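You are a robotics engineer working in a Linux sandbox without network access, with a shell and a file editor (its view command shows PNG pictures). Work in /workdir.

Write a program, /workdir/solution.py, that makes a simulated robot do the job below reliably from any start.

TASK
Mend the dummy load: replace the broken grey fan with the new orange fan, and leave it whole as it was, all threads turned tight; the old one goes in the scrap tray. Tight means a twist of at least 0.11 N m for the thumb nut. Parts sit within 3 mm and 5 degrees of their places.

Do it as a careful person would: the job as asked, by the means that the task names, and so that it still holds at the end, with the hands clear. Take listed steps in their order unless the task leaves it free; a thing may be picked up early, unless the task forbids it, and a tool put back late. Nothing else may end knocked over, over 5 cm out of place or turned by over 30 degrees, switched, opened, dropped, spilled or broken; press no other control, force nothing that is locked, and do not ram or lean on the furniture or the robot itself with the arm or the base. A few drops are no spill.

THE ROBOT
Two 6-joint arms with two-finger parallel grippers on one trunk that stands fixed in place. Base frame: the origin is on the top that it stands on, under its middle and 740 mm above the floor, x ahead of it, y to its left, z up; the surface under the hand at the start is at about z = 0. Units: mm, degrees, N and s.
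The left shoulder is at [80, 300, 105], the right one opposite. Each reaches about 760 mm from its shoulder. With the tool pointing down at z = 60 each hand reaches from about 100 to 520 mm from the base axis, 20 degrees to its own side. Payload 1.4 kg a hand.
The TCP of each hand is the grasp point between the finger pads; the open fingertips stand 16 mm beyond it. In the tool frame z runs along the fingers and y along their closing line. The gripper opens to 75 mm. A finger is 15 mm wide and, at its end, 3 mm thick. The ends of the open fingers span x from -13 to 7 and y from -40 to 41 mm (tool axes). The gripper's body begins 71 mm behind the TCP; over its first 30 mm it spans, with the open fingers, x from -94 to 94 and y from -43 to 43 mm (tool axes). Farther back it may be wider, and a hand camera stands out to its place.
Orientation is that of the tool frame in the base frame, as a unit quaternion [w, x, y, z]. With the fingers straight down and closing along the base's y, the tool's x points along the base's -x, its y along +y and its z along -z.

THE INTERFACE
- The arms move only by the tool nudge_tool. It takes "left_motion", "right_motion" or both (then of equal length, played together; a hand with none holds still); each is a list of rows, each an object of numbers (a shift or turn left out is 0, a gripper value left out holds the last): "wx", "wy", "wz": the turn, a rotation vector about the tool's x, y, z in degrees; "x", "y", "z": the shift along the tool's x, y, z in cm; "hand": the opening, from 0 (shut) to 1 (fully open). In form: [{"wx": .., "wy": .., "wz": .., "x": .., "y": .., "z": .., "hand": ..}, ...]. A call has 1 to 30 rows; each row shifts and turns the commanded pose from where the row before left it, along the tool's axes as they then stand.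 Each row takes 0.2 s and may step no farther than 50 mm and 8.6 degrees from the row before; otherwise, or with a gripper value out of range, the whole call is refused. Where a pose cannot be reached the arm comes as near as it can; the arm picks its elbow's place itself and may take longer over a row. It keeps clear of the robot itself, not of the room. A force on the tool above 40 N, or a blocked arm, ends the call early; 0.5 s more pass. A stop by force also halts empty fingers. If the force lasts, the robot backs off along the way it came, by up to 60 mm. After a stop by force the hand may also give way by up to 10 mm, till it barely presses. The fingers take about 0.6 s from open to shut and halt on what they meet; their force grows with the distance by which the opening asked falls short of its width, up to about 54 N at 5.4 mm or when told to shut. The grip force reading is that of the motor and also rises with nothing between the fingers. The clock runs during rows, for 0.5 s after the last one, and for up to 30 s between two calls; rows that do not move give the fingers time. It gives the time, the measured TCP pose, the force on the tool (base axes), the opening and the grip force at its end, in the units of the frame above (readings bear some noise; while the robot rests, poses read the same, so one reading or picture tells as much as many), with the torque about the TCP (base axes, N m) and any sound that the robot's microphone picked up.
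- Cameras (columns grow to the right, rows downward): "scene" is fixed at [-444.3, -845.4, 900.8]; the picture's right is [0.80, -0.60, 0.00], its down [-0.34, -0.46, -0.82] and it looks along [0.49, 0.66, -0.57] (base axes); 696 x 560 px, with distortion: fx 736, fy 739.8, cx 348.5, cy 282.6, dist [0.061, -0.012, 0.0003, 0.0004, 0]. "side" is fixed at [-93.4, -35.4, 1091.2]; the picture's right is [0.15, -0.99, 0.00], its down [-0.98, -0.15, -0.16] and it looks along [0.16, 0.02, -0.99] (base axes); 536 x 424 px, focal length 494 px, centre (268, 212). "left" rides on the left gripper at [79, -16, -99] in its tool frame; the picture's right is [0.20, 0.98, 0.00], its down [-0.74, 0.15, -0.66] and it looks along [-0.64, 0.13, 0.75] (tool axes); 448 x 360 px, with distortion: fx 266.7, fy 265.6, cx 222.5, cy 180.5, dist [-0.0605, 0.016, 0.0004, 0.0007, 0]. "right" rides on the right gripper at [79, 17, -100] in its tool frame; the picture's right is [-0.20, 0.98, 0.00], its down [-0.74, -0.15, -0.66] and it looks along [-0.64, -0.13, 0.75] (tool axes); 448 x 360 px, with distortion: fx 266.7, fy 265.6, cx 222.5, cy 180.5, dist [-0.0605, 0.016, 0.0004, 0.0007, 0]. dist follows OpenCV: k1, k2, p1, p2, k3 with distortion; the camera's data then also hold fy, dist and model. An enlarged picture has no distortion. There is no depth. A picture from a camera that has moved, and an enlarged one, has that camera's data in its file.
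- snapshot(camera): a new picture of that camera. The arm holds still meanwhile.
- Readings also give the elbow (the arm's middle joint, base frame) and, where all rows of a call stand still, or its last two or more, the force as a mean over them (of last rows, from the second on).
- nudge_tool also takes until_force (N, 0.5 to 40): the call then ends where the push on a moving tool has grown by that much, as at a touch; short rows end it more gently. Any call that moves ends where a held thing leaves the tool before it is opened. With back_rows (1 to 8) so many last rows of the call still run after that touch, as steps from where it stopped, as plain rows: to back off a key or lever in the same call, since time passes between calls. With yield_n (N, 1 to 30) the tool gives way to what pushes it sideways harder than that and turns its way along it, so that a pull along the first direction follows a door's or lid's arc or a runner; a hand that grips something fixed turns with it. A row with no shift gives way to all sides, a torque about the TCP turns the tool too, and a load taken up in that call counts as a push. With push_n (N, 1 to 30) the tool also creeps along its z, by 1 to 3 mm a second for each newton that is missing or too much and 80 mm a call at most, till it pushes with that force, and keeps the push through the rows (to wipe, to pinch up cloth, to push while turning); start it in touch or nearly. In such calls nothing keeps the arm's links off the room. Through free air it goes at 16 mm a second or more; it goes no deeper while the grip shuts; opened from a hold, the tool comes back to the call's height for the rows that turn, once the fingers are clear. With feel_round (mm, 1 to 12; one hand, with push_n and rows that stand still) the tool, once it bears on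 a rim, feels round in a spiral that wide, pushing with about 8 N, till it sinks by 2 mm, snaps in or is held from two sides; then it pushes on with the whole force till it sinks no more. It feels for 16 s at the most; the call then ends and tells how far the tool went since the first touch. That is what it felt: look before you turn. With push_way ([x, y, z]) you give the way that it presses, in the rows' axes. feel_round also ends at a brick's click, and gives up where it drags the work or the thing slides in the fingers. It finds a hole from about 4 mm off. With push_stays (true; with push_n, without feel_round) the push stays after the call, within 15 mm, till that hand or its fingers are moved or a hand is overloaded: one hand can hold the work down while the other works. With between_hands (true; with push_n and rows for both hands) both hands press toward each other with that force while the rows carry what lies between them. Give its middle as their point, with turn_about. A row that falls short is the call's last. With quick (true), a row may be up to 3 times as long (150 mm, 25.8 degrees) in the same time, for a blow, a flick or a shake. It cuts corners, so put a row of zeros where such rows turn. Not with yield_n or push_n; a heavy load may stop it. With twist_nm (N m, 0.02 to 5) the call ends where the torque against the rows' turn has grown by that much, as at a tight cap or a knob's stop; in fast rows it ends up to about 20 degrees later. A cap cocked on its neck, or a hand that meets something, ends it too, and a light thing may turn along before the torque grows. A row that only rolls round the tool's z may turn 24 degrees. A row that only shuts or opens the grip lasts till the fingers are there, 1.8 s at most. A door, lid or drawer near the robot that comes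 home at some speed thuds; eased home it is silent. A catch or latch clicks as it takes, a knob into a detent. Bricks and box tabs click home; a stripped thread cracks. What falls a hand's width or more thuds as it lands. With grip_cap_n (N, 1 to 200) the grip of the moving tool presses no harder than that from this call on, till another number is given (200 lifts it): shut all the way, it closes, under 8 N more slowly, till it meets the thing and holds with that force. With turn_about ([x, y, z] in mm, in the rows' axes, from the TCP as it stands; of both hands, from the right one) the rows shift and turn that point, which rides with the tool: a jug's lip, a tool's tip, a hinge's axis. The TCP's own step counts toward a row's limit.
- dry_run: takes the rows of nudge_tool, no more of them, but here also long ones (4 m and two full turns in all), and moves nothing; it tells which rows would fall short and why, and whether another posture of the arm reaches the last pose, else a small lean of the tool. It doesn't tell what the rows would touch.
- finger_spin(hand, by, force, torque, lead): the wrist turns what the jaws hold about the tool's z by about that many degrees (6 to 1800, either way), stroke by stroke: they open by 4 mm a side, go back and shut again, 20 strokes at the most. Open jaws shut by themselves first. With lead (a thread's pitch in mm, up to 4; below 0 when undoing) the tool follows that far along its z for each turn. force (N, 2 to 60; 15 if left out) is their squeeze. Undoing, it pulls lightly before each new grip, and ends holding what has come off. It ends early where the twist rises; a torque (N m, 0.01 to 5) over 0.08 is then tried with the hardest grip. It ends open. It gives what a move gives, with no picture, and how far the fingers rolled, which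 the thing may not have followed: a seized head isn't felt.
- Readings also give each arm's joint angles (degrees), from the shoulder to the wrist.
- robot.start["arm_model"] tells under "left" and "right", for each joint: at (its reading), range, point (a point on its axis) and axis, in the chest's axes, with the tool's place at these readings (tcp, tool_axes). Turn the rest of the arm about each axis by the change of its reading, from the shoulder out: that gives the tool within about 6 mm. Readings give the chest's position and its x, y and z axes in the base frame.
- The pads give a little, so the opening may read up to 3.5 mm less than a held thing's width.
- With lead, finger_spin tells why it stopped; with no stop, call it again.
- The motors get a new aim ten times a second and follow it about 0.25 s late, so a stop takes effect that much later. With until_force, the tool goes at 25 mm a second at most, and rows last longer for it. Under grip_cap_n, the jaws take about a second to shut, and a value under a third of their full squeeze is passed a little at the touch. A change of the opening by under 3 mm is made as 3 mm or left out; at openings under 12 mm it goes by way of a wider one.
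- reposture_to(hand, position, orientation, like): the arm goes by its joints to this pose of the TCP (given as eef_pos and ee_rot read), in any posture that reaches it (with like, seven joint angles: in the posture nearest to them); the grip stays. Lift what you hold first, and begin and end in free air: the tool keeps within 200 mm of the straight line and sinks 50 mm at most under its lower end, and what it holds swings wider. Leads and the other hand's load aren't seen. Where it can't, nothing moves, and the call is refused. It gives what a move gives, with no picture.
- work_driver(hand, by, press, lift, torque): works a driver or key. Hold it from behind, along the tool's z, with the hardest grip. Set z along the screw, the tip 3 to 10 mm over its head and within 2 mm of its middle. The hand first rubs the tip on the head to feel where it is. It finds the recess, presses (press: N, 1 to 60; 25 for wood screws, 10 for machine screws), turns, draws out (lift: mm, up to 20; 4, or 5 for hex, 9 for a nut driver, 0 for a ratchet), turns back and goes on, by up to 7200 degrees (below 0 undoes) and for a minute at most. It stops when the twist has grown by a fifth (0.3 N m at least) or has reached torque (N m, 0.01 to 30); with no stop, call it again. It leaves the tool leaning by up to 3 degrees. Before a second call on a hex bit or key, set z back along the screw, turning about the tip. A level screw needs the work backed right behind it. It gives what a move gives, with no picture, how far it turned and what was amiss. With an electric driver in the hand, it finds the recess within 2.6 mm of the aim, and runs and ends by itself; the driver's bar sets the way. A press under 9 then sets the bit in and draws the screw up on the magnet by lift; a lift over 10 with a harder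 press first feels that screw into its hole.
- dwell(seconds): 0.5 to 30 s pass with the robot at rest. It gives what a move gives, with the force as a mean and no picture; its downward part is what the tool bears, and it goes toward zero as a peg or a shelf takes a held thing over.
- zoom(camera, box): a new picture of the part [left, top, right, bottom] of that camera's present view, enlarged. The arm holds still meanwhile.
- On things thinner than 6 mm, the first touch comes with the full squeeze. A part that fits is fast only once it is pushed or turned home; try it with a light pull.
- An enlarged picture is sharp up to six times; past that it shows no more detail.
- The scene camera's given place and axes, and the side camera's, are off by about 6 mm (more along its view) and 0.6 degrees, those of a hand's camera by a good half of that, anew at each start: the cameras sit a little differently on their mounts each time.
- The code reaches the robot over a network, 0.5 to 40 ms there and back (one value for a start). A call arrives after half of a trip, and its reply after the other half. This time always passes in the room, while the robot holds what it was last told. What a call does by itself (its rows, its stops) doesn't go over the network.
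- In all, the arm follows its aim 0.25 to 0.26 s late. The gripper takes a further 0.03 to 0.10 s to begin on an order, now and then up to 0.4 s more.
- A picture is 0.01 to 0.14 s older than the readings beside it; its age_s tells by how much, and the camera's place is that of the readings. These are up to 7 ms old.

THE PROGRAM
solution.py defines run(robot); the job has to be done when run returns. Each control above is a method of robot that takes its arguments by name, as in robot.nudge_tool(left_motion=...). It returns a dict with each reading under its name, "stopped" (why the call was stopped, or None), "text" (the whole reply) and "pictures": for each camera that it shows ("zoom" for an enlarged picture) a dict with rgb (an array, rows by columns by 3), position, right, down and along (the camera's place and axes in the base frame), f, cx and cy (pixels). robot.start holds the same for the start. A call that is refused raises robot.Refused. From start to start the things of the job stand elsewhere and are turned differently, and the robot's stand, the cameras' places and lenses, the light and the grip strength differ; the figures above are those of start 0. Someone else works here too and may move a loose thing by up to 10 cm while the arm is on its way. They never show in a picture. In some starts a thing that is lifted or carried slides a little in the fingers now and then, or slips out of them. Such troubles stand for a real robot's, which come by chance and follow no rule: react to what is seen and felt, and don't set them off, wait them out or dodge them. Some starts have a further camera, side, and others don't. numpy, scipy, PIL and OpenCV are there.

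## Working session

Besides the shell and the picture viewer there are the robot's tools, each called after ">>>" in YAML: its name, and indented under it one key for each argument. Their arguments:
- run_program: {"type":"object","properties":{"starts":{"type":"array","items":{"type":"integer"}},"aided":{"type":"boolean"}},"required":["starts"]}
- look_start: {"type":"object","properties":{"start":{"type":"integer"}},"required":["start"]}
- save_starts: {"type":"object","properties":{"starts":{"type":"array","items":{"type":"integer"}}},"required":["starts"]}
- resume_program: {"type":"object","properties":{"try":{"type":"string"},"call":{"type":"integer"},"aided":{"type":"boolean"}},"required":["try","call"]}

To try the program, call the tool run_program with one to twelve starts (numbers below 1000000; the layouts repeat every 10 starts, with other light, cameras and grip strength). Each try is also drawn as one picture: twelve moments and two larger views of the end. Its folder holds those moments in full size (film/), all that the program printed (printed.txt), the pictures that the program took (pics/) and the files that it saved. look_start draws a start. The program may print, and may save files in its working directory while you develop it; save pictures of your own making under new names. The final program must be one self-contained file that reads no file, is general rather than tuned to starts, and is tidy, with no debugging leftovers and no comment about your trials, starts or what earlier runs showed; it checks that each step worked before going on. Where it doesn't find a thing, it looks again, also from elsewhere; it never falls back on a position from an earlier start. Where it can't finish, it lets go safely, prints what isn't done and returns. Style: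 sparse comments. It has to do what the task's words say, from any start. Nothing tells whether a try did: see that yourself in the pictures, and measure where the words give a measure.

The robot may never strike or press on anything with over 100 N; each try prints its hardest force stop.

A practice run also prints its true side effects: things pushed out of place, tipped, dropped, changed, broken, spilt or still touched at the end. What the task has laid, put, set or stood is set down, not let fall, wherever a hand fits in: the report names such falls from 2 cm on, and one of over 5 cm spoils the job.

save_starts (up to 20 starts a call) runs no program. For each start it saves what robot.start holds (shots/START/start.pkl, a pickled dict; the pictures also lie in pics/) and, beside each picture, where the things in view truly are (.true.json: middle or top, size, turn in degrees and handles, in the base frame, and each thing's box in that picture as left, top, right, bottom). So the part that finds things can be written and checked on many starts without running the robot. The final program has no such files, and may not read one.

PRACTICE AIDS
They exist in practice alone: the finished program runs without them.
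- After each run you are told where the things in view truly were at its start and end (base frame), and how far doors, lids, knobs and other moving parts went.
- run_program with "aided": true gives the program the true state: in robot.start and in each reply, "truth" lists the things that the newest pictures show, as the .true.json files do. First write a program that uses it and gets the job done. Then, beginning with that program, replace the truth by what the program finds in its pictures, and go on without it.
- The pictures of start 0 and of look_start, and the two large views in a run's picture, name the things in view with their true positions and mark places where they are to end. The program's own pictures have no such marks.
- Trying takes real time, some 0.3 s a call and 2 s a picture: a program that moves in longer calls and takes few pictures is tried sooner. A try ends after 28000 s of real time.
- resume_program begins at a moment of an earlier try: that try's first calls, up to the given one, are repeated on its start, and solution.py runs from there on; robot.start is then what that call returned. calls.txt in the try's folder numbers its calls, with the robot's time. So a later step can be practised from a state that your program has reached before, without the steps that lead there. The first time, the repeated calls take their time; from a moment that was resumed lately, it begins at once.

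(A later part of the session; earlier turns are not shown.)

View /workdir/v/a.jpg

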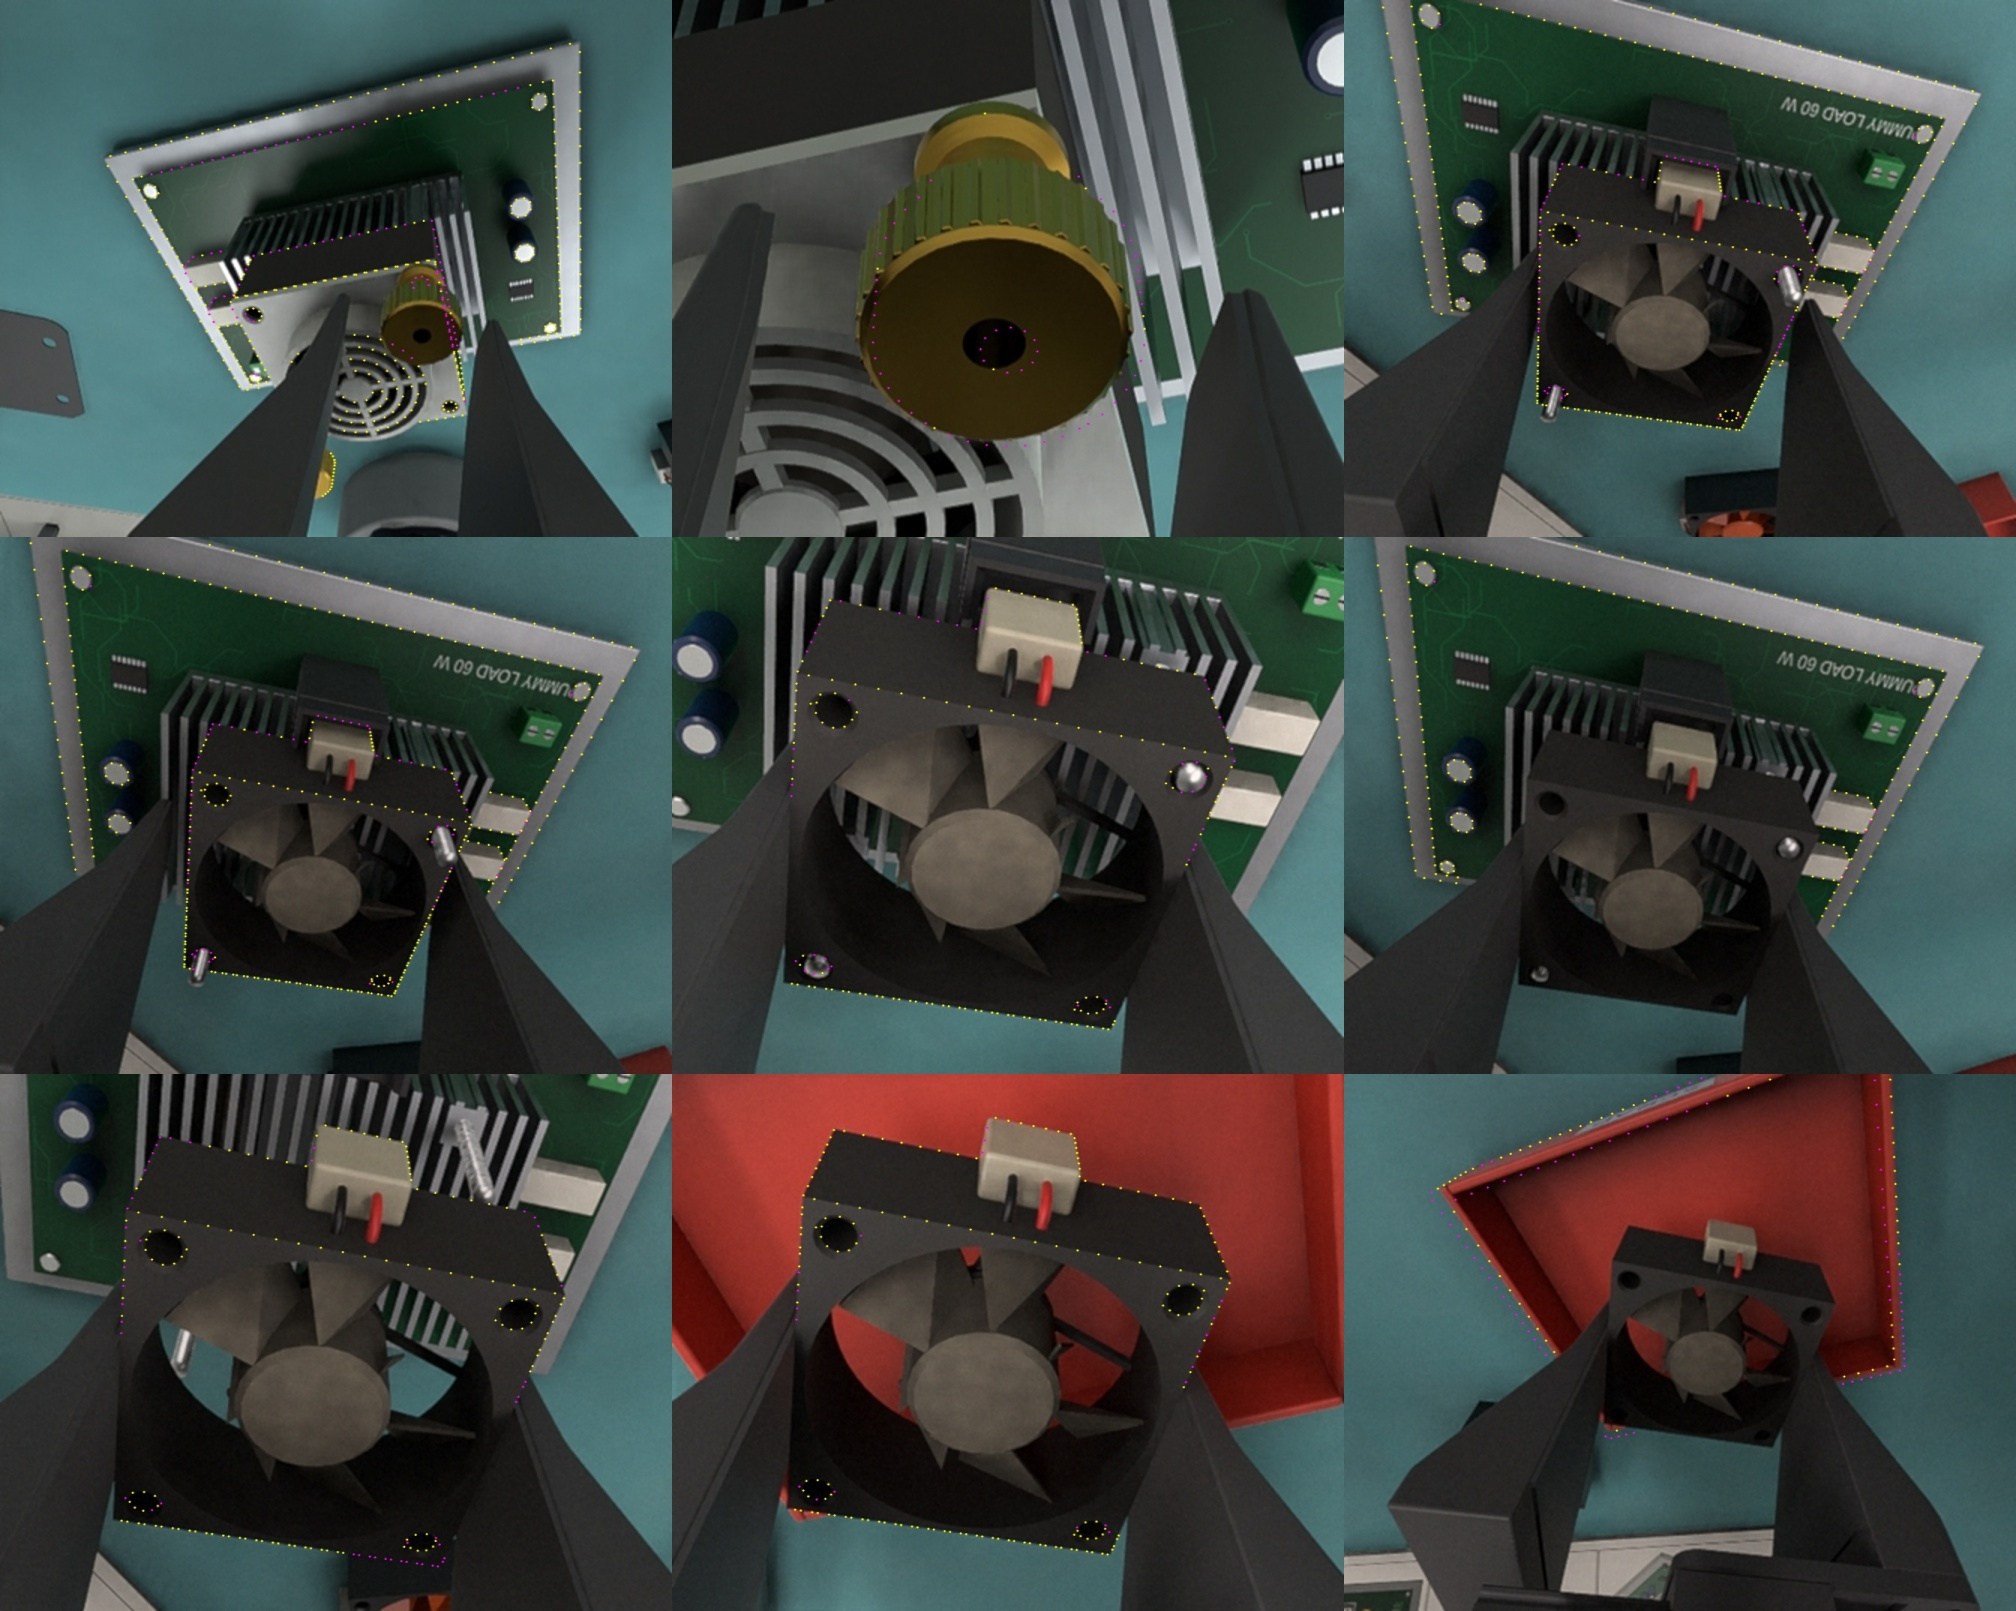

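```bash
cd /workdir/dev; wc -l *.py; cat p0_head.py p1_vision.py p2_models.py
```

```text
    5 asm.py
   31 ba.py
   46 base0.py
   67 harness.py
   22 kin.py
   99 p0_head.py
  291 p1_vision.py
  108 p2_models.py
   64 p3_chain.py
  209 p4_arm.py
   78 p5_world.py
  155 p6_room.py
   47 p7_find.py
  411 p8_job.py
   68 plan.py
   11 t.py
   41 t2.py
   30 tri.py
   33 util.py
   36 x1.py
   26 x2.py
   45 x3.py
   26 x4.py
   39 x5.py
   19 x6.py
   14 x7.py
 2021 total
"""Replaces the fan of the dummy load.

The fixed cameras tell roughly where things are. Every grasp and every fit is then guided by the hand's
camera: edge models of the parts are fitted to its pictures, which gives their poses relative to the fingers.
Lengths are in mm, angles in degrees, poses are 4x4 matrices in the base frame.
"""
import itertools

import cv2
import numpy as np
from scipy.spatial import ConvexHull
from scipy.spatial.transform import Rotation

norm = np.linalg.norm
UP = np.array([0.0, 0.0, 1.0])


class Trouble(Exception):
    pass


class Lost(Trouble):
    def __init__(self, thing):
        super().__init__(f"the {thing.name} is not where it was")
        self.thing = thing


# ---------------------------------------------------------------- geometry

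def rot(w):
    return cv2.Rodrigues(np.radians(np.asarray(w, float)))[0]


def rotvec(R):
    return np.degrees(Rotation.from_matrix(R[..., :3, :3]).as_rotvec())


def pose(p=(0, 0, 0), R=None):
    T = np.eye(4)
    T[:3, 3] = p
    if R is not None:
        T[:3, :3] = R
    return T


def flat(x, y, z=0.0, yaw=0.0):
    return pose((x, y, z), rot((0, 0, yaw)))


def down(x, y, z, yaw=0.0):
    return pose((x, y, z), rot((0, 0, yaw)) @ np.diag([-1.0, 1.0, -1.0]))


def inv(T):
    return pose(-T[:3, :3].T @ T[:3, 3], T[:3, :3].T)


def apply(T, P):
    return np.asarray(P, float) @ T[:3, :3].T + T[:3, 3]


def shifted(T, d):
    return pose(d) @ T


def raised(T, z):
    return shifted(T, (0, 0, z))


def turned(T, w, about):
    R = rot(w)
    return pose(about - R @ about, R) @ T


def gap(A, B):
    """Shift and turn that lead from pose A to pose B."""
    return np.concatenate([B[..., :3, 3] - A[..., :3, 3], rotvec(B[..., :3, :3] @ A[..., :3, :3].swapaxes(-1, -2))], -1)


def yaw_of(T):
    return np.degrees(np.arctan2(T[1, 0] - T[0, 1], T[0, 0] + T[1, 1]))


def tilt_of(T):
    return np.degrees(np.arccos(np.clip(T[2, 2], -1, 1)))


def wrap(a, period=360.0):
    return (a + period / 2) % period - period / 2


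def unit(v):
    return v / np.maximum(norm(v, axis=-1, keepdims=True), 1e-9)


def nearest_rotation(M):
    u, _, v = np.linalg.svd(M)
    return u @ v


# ---------------------------------------------------------------- pictures and edge models

class Picture:
    def __init__(self, data, T=None):
        self.rgb = np.asarray(data["rgb"], np.float32)
        self.size = np.array(self.rgb.shape[1::-1])
        axes = np.array([data["right"], data["down"], data["along"]]).T
        self.T = pose(data["position"], nearest_rotation(axes)) if T is None else T
        self.f = np.array([data["f"], data.get("fy", data["f"])])
        self.c = np.array([data["cx"], data["cy"]]) - 0.5
        self.dist = np.array(data.get("dist", np.zeros(5)), float)
        self.smooth = cv2.GaussianBlur(self.rgb, (0, 0), 0.7)

    @property
    def eye(self):
        return self.T[:3, 3]

    def depth(self, P):
        return (P - self.eye) @ self.T[:3, 2]

    def project(self, P):
        Q = (np.asarray(P, float) - self.eye) @ self.T[:3, :3]
        x, y = np.moveaxis(np.clip(Q[..., :2] / np.maximum(Q[..., 2:], 1.0), -3, 3), -1, 0)
        k1, k2, p1, p2, k3 = self.dist
        r2 = np.minimum(x * x + y * y, 2.0)
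        k = 1 + r2 * (k1 + r2 * (k2 + r2 * k3))
        return np.stack([x * k + 2 * p1 * x * y + p2 * (r2 + 2 * x * x),
                         y * k + 2 * p2 * x * y + p1 * (r2 + 2 * y * y)], -1) * self.f + self.c

    def ray(self, uv):
        q = ((np.asarray(uv, float) - self.c) / self.f).reshape(-1, 1, 2)
        q = cv2.undistortPoints(q, np.eye(3), self.dist).reshape(-1, 2)
        return unit(np.c_[q, np.ones(len(q))] @ self.T[:3, :3].T).reshape(np.shape(uv)[:-1] + (3,))

    def at_height(self, uv, z):
        d = self.ray(uv)
        return self.eye + d * (z - self.eye[2]) / np.minimum(d[..., 2:], -1e-3)

    def inside(self, uv, margin=2):
        return np.all((uv >= margin) & (uv <= self.size - 1 - margin), -1)

    def colours(self, uv, image=None):
        m = np.asarray(uv, np.float32).reshape(len(uv), -1, 2)
        image = self.smooth if image is None else image
        out = cv2.remap(image, m, None, cv2.INTER_LINEAR, borderMode=cv2.BORDER_REPLICATE)
        return out.reshape(np.shape(uv)[:-1] + image.shape[2:])


class Solid:
    """A convex body, given by its corner points."""

    def __init__(self, points):
        self.points = np.asarray(points, float)
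        self.planes = np.unique(ConvexHull(self.points).equations.round(5), axis=0)

    def crossed(self, eye, P, far=1.0, grow=0.0):
        """Which of the sight lines from eye to P (up to far times that length) pass through the body."""
        slope = (P - eye) @ self.planes[:, :3].T
        slope[np.abs(slope) < 1e-9] = 1e-9
        t = (grow - self.planes[:, 3] - self.planes[:, :3] @ eye) / slope
        enter = np.where(slope < 0, t, 0).max(1)
        return enter < np.minimum(np.where(slope > 0, t, np.inf).min(1), far)

    def outline(self, eye, step):
        """Points on the silhouette, with its direction and the way inward."""
        middle = self.points.mean(0)
        w = unit(middle - eye)
        u = unit(np.cross(w, (0.31, 0.83, 0.46)))
        d = self.points - eye
        flatten = np.c_[d @ u, d @ np.cross(w, u)] / np.maximum(d @ w, 1.0)[:, None]
        a = self.points[cv2.convexHull((1000 * flatten).astype(np.float32), returnPoints=False)[:, 0]]
        e = np.roll(a, -1, 0) - a
        length = np.maximum(norm(e, axis=1), 1e-9)
        end = np.cumsum(length)
        s = np.arange(step / 2, end[-1], step)
        i = np.searchsorted(end, s)
        P = a[i] + e[i] * (1 - (end[i] - s) / length[i])[:, None]
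        return P, unit(e[i]), unit(middle - P)


def box(x, y, z):
    return Solid(list(itertools.product(x, y, z)))


def circle(x, y, z, r, n):
    a = (np.arange(n) + 0.5) * 2 * np.pi / n
    return np.c_[x + r * np.cos(a), y + r * np.sin(a), np.full(n, float(z))]


def lathe(x, y, profile, n=32):
    return Solid(np.vstack([circle(x, y, z, r, n) for r, z in profile]))


# How the colour changes across an edge, going inward; ANY takes each change.
BRIGHT = (0.58, 0.58, 0.58)
DARK = (-0.58, -0.58, -0.58)
WARM = (0.75, 0.0, -0.66)
REDDER = (0.85, -0.37, -0.37)
GREENER = (-0.75, 0.1, -0.65)
ANY = (0.0, 0.0, 0.0)


class Model:
    def __init__(self, centre=(0, 0, 0)):
        self.centre = np.array(centre, float)
        self.solids, self.outlines, self.see_through = [], [], []
        self.marks = np.zeros((0, 16))

    @property
    def points(self):
        return np.vstack([s.points for s in self.solids])

    def body(self, solid, colour=None, step=3.0, weight=1.0, union=()):
        self.solids.append(solid)
        if colour is not None:
            self.outlines.append((solid, colour, step, weight, union))
        return solid

    def mark(self, P, along, inward, colour, weight=1.0, wall=0):
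        """wall: 1 or -1 where a wall below the edge faces inward or outward; the edge counts while that is hidden."""
        columns = [np.broadcast_to(v, P.shape) for v in (P, along, inward, colour)]
        self.marks = np.vstack([self.marks, np.c_[np.hstack(columns), np.full(len(P), weight), wall * columns[2]]])

    def line(self, a, b, inward, colour, step=3.0, weight=1.0, wall=0):
        a, b = np.array(a, float), np.array(b, float)
        n = max(1, round(norm(b - a) / step))
        self.mark(a + np.outer((np.arange(n) + 0.5) / n, b - a), unit(b - a), inward, colour, weight, wall)

    def rectangle(self, x, y, z, colour, step=3.0, weight=1.0, wall=0):
        for i, sign in ((0, 1), (1, -1)):
            self.line((x[0], y[i], z), (x[1], y[i], z), (0, sign, 0), colour, step, weight, wall)
            self.line((x[i], y[0], z), (x[i], y[1], z), (sign, 0, 0), colour, step, weight, wall)

    def ring(self, x, y, z, r, colour, n, weight=1.0, wall=0):
        P = circle(x, y, z, r, n)
        inward = unit((x, y, z) - P)
        self.mark(P, np.cross(inward, UP), inward, colour, weight, wall)

    def plus(self, other, T):
        """This model with another one standing at T."""
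        both = Model(self.centre)
        moved = {s: Solid(apply(T, s.points)) for s in other.solids}
        both.solids = self.solids + list(moved.values())
        both.see_through = self.see_through + [moved[s] for s in other.see_through]
        both.outlines = self.outlines + [(moved[s], c, step, w, [moved[u] for u in union])
                                         for s, c, step, w, union in other.outlines]
        m, R = other.marks, T[:3, :3].T
        both.marks = np.vstack([self.marks, np.c_[apply(T, m[:, :3]), m[:, 3:6] @ R, m[:, 6:9] @ R, m[:, 9:13],
                                                 m[:, 13:] @ R]])
        return both

    def edges(self, X, eye, others=()):
        """The edge points that are in sight: place, direction, way inward, colour change, weight."""
        e = apply(inv(X), eye)
        rows = [self.marks[np.sum(self.marks[:, 13:] * unit(e - self.marks[:, :3]), 1) < 0.05, :13]]
        for solid, colour, step, weight, union in self.outlines:
            P, along, inward = solid.outline(e, step)
            free = np.ones(len(P), bool)
            for s in union:
                if s is not solid:
                    free &= ~s.crossed(e, P, np.inf, 0.3)
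            rows.append(np.c_[P, along, inward, np.tile((*colour, weight), (len(P), 1))][free])
        E = np.vstack(rows)
        for s in self.solids:
            hidden = s.crossed(e, E[:, :3], 1.0, -0.25)
            if s in self.see_through:
                hidden &= (E[:, :3] @ s.planes[:, :3].T + s.planes[:, 3]).max(1) > -0.2
            E = E[~hidden]
        for model, Y in others:
            Z = inv(Y) @ X
            for s in model.solids:
                E = E[~s.crossed(apply(Z, e), apply(Z, E[:, :3]), 1.0, 1.0)]
        return E


def in_picture(pic, E, X, margin=2):
    """The edge points that lie in the picture, their pixels and their inward normals there."""
    P = apply(X, E[:, :3])
    uv = pic.project(P)
    t = pic.project(P + 0.2 * E[:, 3:6] @ X[:3, :3].T) - uv
    n = unit(t[:, ::-1] * (1, -1))
    n *= np.where(np.sum(n * (pic.project(P + 0.2 * E[:, 6:9] @ X[:3, :3].T) - uv), 1) < 0, -1, 1)[:, None]
    keep = pic.inside(uv, margin) & (pic.depth(P) > 20) & (norm(t, axis=1) * pic.depth(P) > 0.03 * pic.f[0])
    return E[keep], uv[keep], n[keep]


def response(change, colour):
    return np.where(np.any(colour, -1), np.sum(change * colour, -1), 0.7 * norm(change, axis=-1))


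def find_edges(pic, E, uv, n, reach):
    """Seeks each edge along its normal: how far off it lies, and how clear it is (0 to 1)."""
    s = np.arange(-np.ceil(reach) - 2, np.ceil(reach) + 2.1, 0.5)
    line = uv[:, None] + s[:, None] * n[:, None]
    side = (n[:, ::-1] * (1, -1))[:, None]
    profile = sum(pic.colours(line + k * side) for k in (-1.2, 0, 1.2)) / 3
    r = response(profile[:, 4:] - profile[:, :-4], E[:, None, 9:12])
    s = s[2:-2]
    peak = (r[:, 1:-1] >= r[:, :-2]) & (r[:, 1:-1] > r[:, 2:])
    merit = np.where(peak, np.sqrt(np.maximum(r[:, 1:-1], 0)) * np.exp(-0.7 * (s[1:-1] / reach) ** 2), 0)
    i, k = np.arange(len(E)), merit.argmax(1) + 1
    a, b, c = r[i, k - 1], r[i, k], r[i, k + 1]
    offset = s[k] + 0.25 * np.clip((a - c) / np.minimum(a - 2 * b + c, -1e-6), -2, 2)
    return offset, np.where(merit.max(1) > 0, np.clip((b - 3.0) / 12.0, 0, 1), 0)


class Fit:
    """A model's pose X, the share of its edges that were found there, and the covariance of shift and turn."""

    def __init__(self, X, share=0.0, count=0, cov=None):
        self.X, self.share, self.count = X, share, count
        self.cov = np.eye(6) * 1e4 if cov is None else cov


def fit(pics, model, X, spread, reaches=(4, 2.5, 1.5, 1.0), others=(), prior=None):
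    """Fits the model to pictures taken from one place. spread: the prior's covariance; reaches in mm."""
    prior = X if prior is None else prior
    prior_info = np.linalg.inv(spread if np.ndim(spread) == 2 else np.diag(np.square(spread)))
    at = pose(model.centre)
    for reach in reaches:
        seen = model.edges(X, pics[0].eye, others)
        scale = max(pics[0].depth(apply(X, model.centre)), 50.0)
        found = []
        for pic in pics:
            E, uv, n = in_picture(pic, seen, X)
            if len(E):
                px = max(reach * pic.f[0] / scale, 1.5)
                offset, clear = find_edges(pic, E, uv, n, px)
                found.append((pic, E, uv + offset[:, None] * n, n, clear, px))
        count = sum(len(f[1]) for f in found)
        if count < 8:
            return Fit(X)
        for _ in range(4):
            H, g = prior_info.copy(), prior_info @ gap(X @ at, prior @ at)
            centre, good, total = apply(X, model.centre), 0.0, 0.0
            for pic, E, target, n, clear, px in found:
                P = apply(X, E[:, :3])
                uv = pic.project(P)
                G = np.stack([np.sum((pic.project(P + 0.1 * d) - uv) * n, 1) * 10 for d in np.eye(3)], 1)
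                J = np.c_[G, np.radians(np.cross(P - centre, G))]
                r = np.sum((target - uv) * n, 1)
                fine = np.hypot(0.5, 0.12 * pic.f[0] / scale)
                sigma = max(fine, 0.25 * px)
                w = 0.5 * E[:, 12] * clear / (1 + (r / sigma) ** 2) ** 2 / sigma ** 2
                H += (J.T * w) @ J
                g += (J.T * w) @ r
                good += np.sum(E[:, 12] * np.minimum(2 * clear, 1) * np.exp(-0.25 * (r / fine) ** 2))
                total += E[:, 12].sum()
            d = np.linalg.solve(H, g)
            X = shifted(turned(X, d[3:], centre), d[:3])
    return Fit(X, good / total, count, np.linalg.inv(H))


def sweep(pic, model, poses, radius, others=(), keep=3):
    """Slides the model, in each of the poses, over the picture by up to radius (mm); gives the best matches."""
    scale = pic.f[0] / max(pic.depth(apply(poses[0], model.centre)), 50.0)
    step = max(1.0, 0.8 * scale, radius * scale / 30)
    image = cv2.GaussianBlur(pic.rgb, (0, 0), 0.8 * step)
    gx, gy = (cv2.Sobel(image, cv2.CV_32F, *d, scale=step / 4) for d in ((1, 0), (0, 1)))
    gradient = np.concatenate([gx, gy], 2)
    k = int(radius * scale / step)
    grid = np.stack(np.meshgrid(np.arange(-k, k + 1), np.arange(-k, k + 1)), -1) * step
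    matches = []
    for X in poses:
        E, uv, n = in_picture(pic, model.edges(X, pic.eye, others), X, -radius * scale / 2)
        if len(E) < 8:
            continue
        pick = np.linspace(0, len(E) - 1, min(len(E), 260)).astype(int)
        E, uv, n = E[pick], uv[pick], n[pick].astype(np.float32)
        at = np.rint(uv[:, None] + grid.reshape(1, -1, 2)).astype(int)
        ok = pic.inside(at, 1)
        G = gradient[np.clip(at[..., 1], 0, pic.size[1] - 1), np.clip(at[..., 0], 0, pic.size[0] - 1)]
        nx, ny = n[:, :1, None], n[:, 1:, None]
        across = response(G[..., :3] * nx + G[..., 3:] * ny, E[:, None, 9:12].astype(np.float32))
        along = norm(G[..., 3:] * nx - G[..., :3] * ny, axis=-1)
        r = np.clip((across - 0.7 * along) / 14, 0, 1) * ok
        score = (E[:, 12] @ r / (0.7 * E[:, 12] @ ok + 0.3 * E[:, 12].sum())).reshape(grid.shape[:2]).astype(np.float32)
        peaks = np.argwhere(score >= cv2.dilate(score, np.ones((5, 5))))
        middle = uv.mean(0)
        for i, j in sorted(peaks, key=lambda p: -score[tuple(p)])[:keep]:
            matches.append((score[i, j], X, middle, middle + grid[i, j]))
    best = []
    for score, X, a, b in sorted(matches, key=lambda m: -m[0]):
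        Y = turned(X, np.degrees(np.cross(pic.ray(a), pic.ray(b))), pic.eye)
        if all(norm(gap(Y, Z) / (4, 4, 4, 8, 8, 8)) > 1 for Z in best):
            best.append(Y)
        if len(best) == keep:
            break
    return best


# ---------------------------------------------------------------- the parts

STUDS = ((25.0, 25.0), (-25.0, -25.0))
CORNERS = tuple(itertools.product((25.0, -25.0), repeat=2))
SINK_TOP, FAN_TOP, GUARD_TOP, STUD_TOP = 48.0, 73.0, 76.0, 82.0
THREAD, PITCH = 4.3, 0.7
TRAY_FLOOR = 4.0


def load_model():
    m = Model((0, 0, 60))
    m.body(box((-85, 85), (-60, 60), (0, 7.5)))
    m.rectangle((-84.9, 84.9), (-59.9, 59.9), 7.5, (0.9, 0, 0.3), 6, 0.3)
    m.body(box((-75, 75), (-52, 52), (12.5, 13.5)), GREENER, 4)
    for y in (14, -6):
        m.body(box((-69.9, -48.2), (y - 4.45, y + 4.45), (13.5, 22.7)), BRIGHT, 4, 0.5)
    for y in (18, 0):
        m.body(lathe(60, y, ((5, 13.5), (5, 27.6)), 12))
        m.ring(60, y, 27.6, 3.5, BRIGHT, 8, 0.5)
    for x, y in itertools.product((-70, 70), (-47, 47)):
        m.ring(x, y, 14.9, 2.45, BRIGHT, 6, 0.5)
    m.body(box((-42, 42), (-30, 30), (13.5, SINK_TOP)))
    m.body(box((-11, 11), (-41.5, -30), (13.5, 48)))
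    for x, y in STUDS:
        m.body(lathe(x, y, ((2, SINK_TOP), (2, STUD_TOP)), 8))
    return m


def guard_model():
    m = Model((0, 0, 8))
    m.body(box((-30.1, 30.1), (-30.1, 30.1), (0, 3)), BRIGHT)
    m.body(lathe(0, 0, ((23, 3), (23, 15))))
    for x, y in CORNERS:
        m.ring(x, y, 3, 2.35, DARK, 8, 0.3)
    for inner, outer, n in ((5.0, 7.8, 12), (9.7, 12.3, 20), (14.2, 16.8, 28), (18.65, 21.0, 36)):
        m.ring(0, 0, 15, inner, BRIGHT, n - 4, 0.8, -1)
        m.ring(0, 0, 15, outer, DARK, n, 0.8, 1)
    return m


def nut_model():
    m = Model((0, 0, 18))
    pieces = [lathe(0, 0, ((9.4, 14.3), (10.1, 15), (10.1, 23), (9.4, 24)), 48),
              lathe(0, 0, ((4.5, 2), (4.5, 14.3))), lathe(0, 0, ((6.2, 0), (6.2, 3.5), (4.5, 5.5)))]
    for s in pieces:
        m.body(s, WARM, 1.5, 1.0, pieces)
    m.ring(0, 0, 24, 2.1, DARK, 12)
    return m


def fan_model(orange):
    m = Model((0, 0, 15))
    frame, plug = box((-30, 30), (-30, 30), (0, 25)), box((-6.75, 6.75), (-36.9, -30), (0, 15))
    m.body(frame, DARK, 3, 1.0, (plug,))
    m.see_through.append(frame)
    m.body(plug, BRIGHT, 2, 1.0, (frame,))
    m.rectangle((-30, 30), (-30, 30), 25, ANY, 3, 0.5)
    for x, y in CORNERS:
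        m.ring(x, y, 24.1, 2.55, DARK, 10, 1.0, -1)
        m.ring(x, y, 25, 3.2, DARK, 10, 0.7, 1)
    if orange:
        m.ring(0, 0, 25, 28.2, WARM, 48, 0.7, 1)
        m.ring(0, 0, 21.7, 12.5, BRIGHT, 28, 1.0, -1)
        for k in range(7):
            R = rot((0, 0, 21.2 + k * 360 / 7))
            m.line(R @ (14, 0, 21.9), R @ (25, 1.7, 21.9), R @ (0, -1, 0), (0.9, 0.3, 0), 2.0)
    return m


def tray_model():
    m = Model((0, 0, 14))
    m.outlines.append((box((-70, 70), (-60, 60), (0, 28)), REDDER, 4, 1.0, ()))
    m.body(box((-70, 70), (-60, 60), (0, TRAY_FLOOR)))
    for sign in (1, -1):
        m.body(box((66 * sign, 70 * sign), (-60, 60), (0, 28)))
        m.body(box((-70, 70), (56 * sign, 60 * sign), (0, 28)))
    m.rectangle((-66, 66), (-56, 56), 28, ANY, 6, 0.5)
    return m


def leaflet_model():
    m = Model((0, 0, 100))
    m.body(Solid([(x, y, z) for x in (-210, 210) for y, z in ((-97, 0), (97, 0), (0, 265))]))
    return m


def mast_model():
    m = Model((0, 0, 200))
    m.body(lathe(0, 0, ((48, 0), (48, 90)), 12))
    m.body(Solid(np.vstack([circle(0, 0, 90, 35, 12), circle(-60, 0, 600, 60, 12)])))
    return m


def fingers_model(width):
    # z, front x, back x, inner y at the front and at the back, outer y
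    levels = ((16, 5.9, -4, 0, 0, 2.65), (13.3, 6.4, -7.9, 0, 0, 3.0), (-10.9, 6.4, -26.4, 0, 0, 7.3),
              (-42, 6.9, -56.9, 1.5, 2.8, 19.7), (-66, 7, -95, 1.5, 3, 26))
    m = Model()
    for side in (1, -1):
        rings = [[(x, side * (width / 2 + y), z) for x, y in ((front, a), (front, out), (back, b), (back, out))]
                 for z, front, back, a, b, out in levels]
        pieces = [Solid(rings[0] + rings[1] + rings[2]), Solid(rings[2] + rings[3]), Solid(rings[3] + rings[4])]
        m.body(pieces[0], DARK, 1.0, 1.0, pieces)
        m.body(pieces[1], DARK, 2.0, 0.7, pieces)
        m.body(pieces[2])
    return m
```

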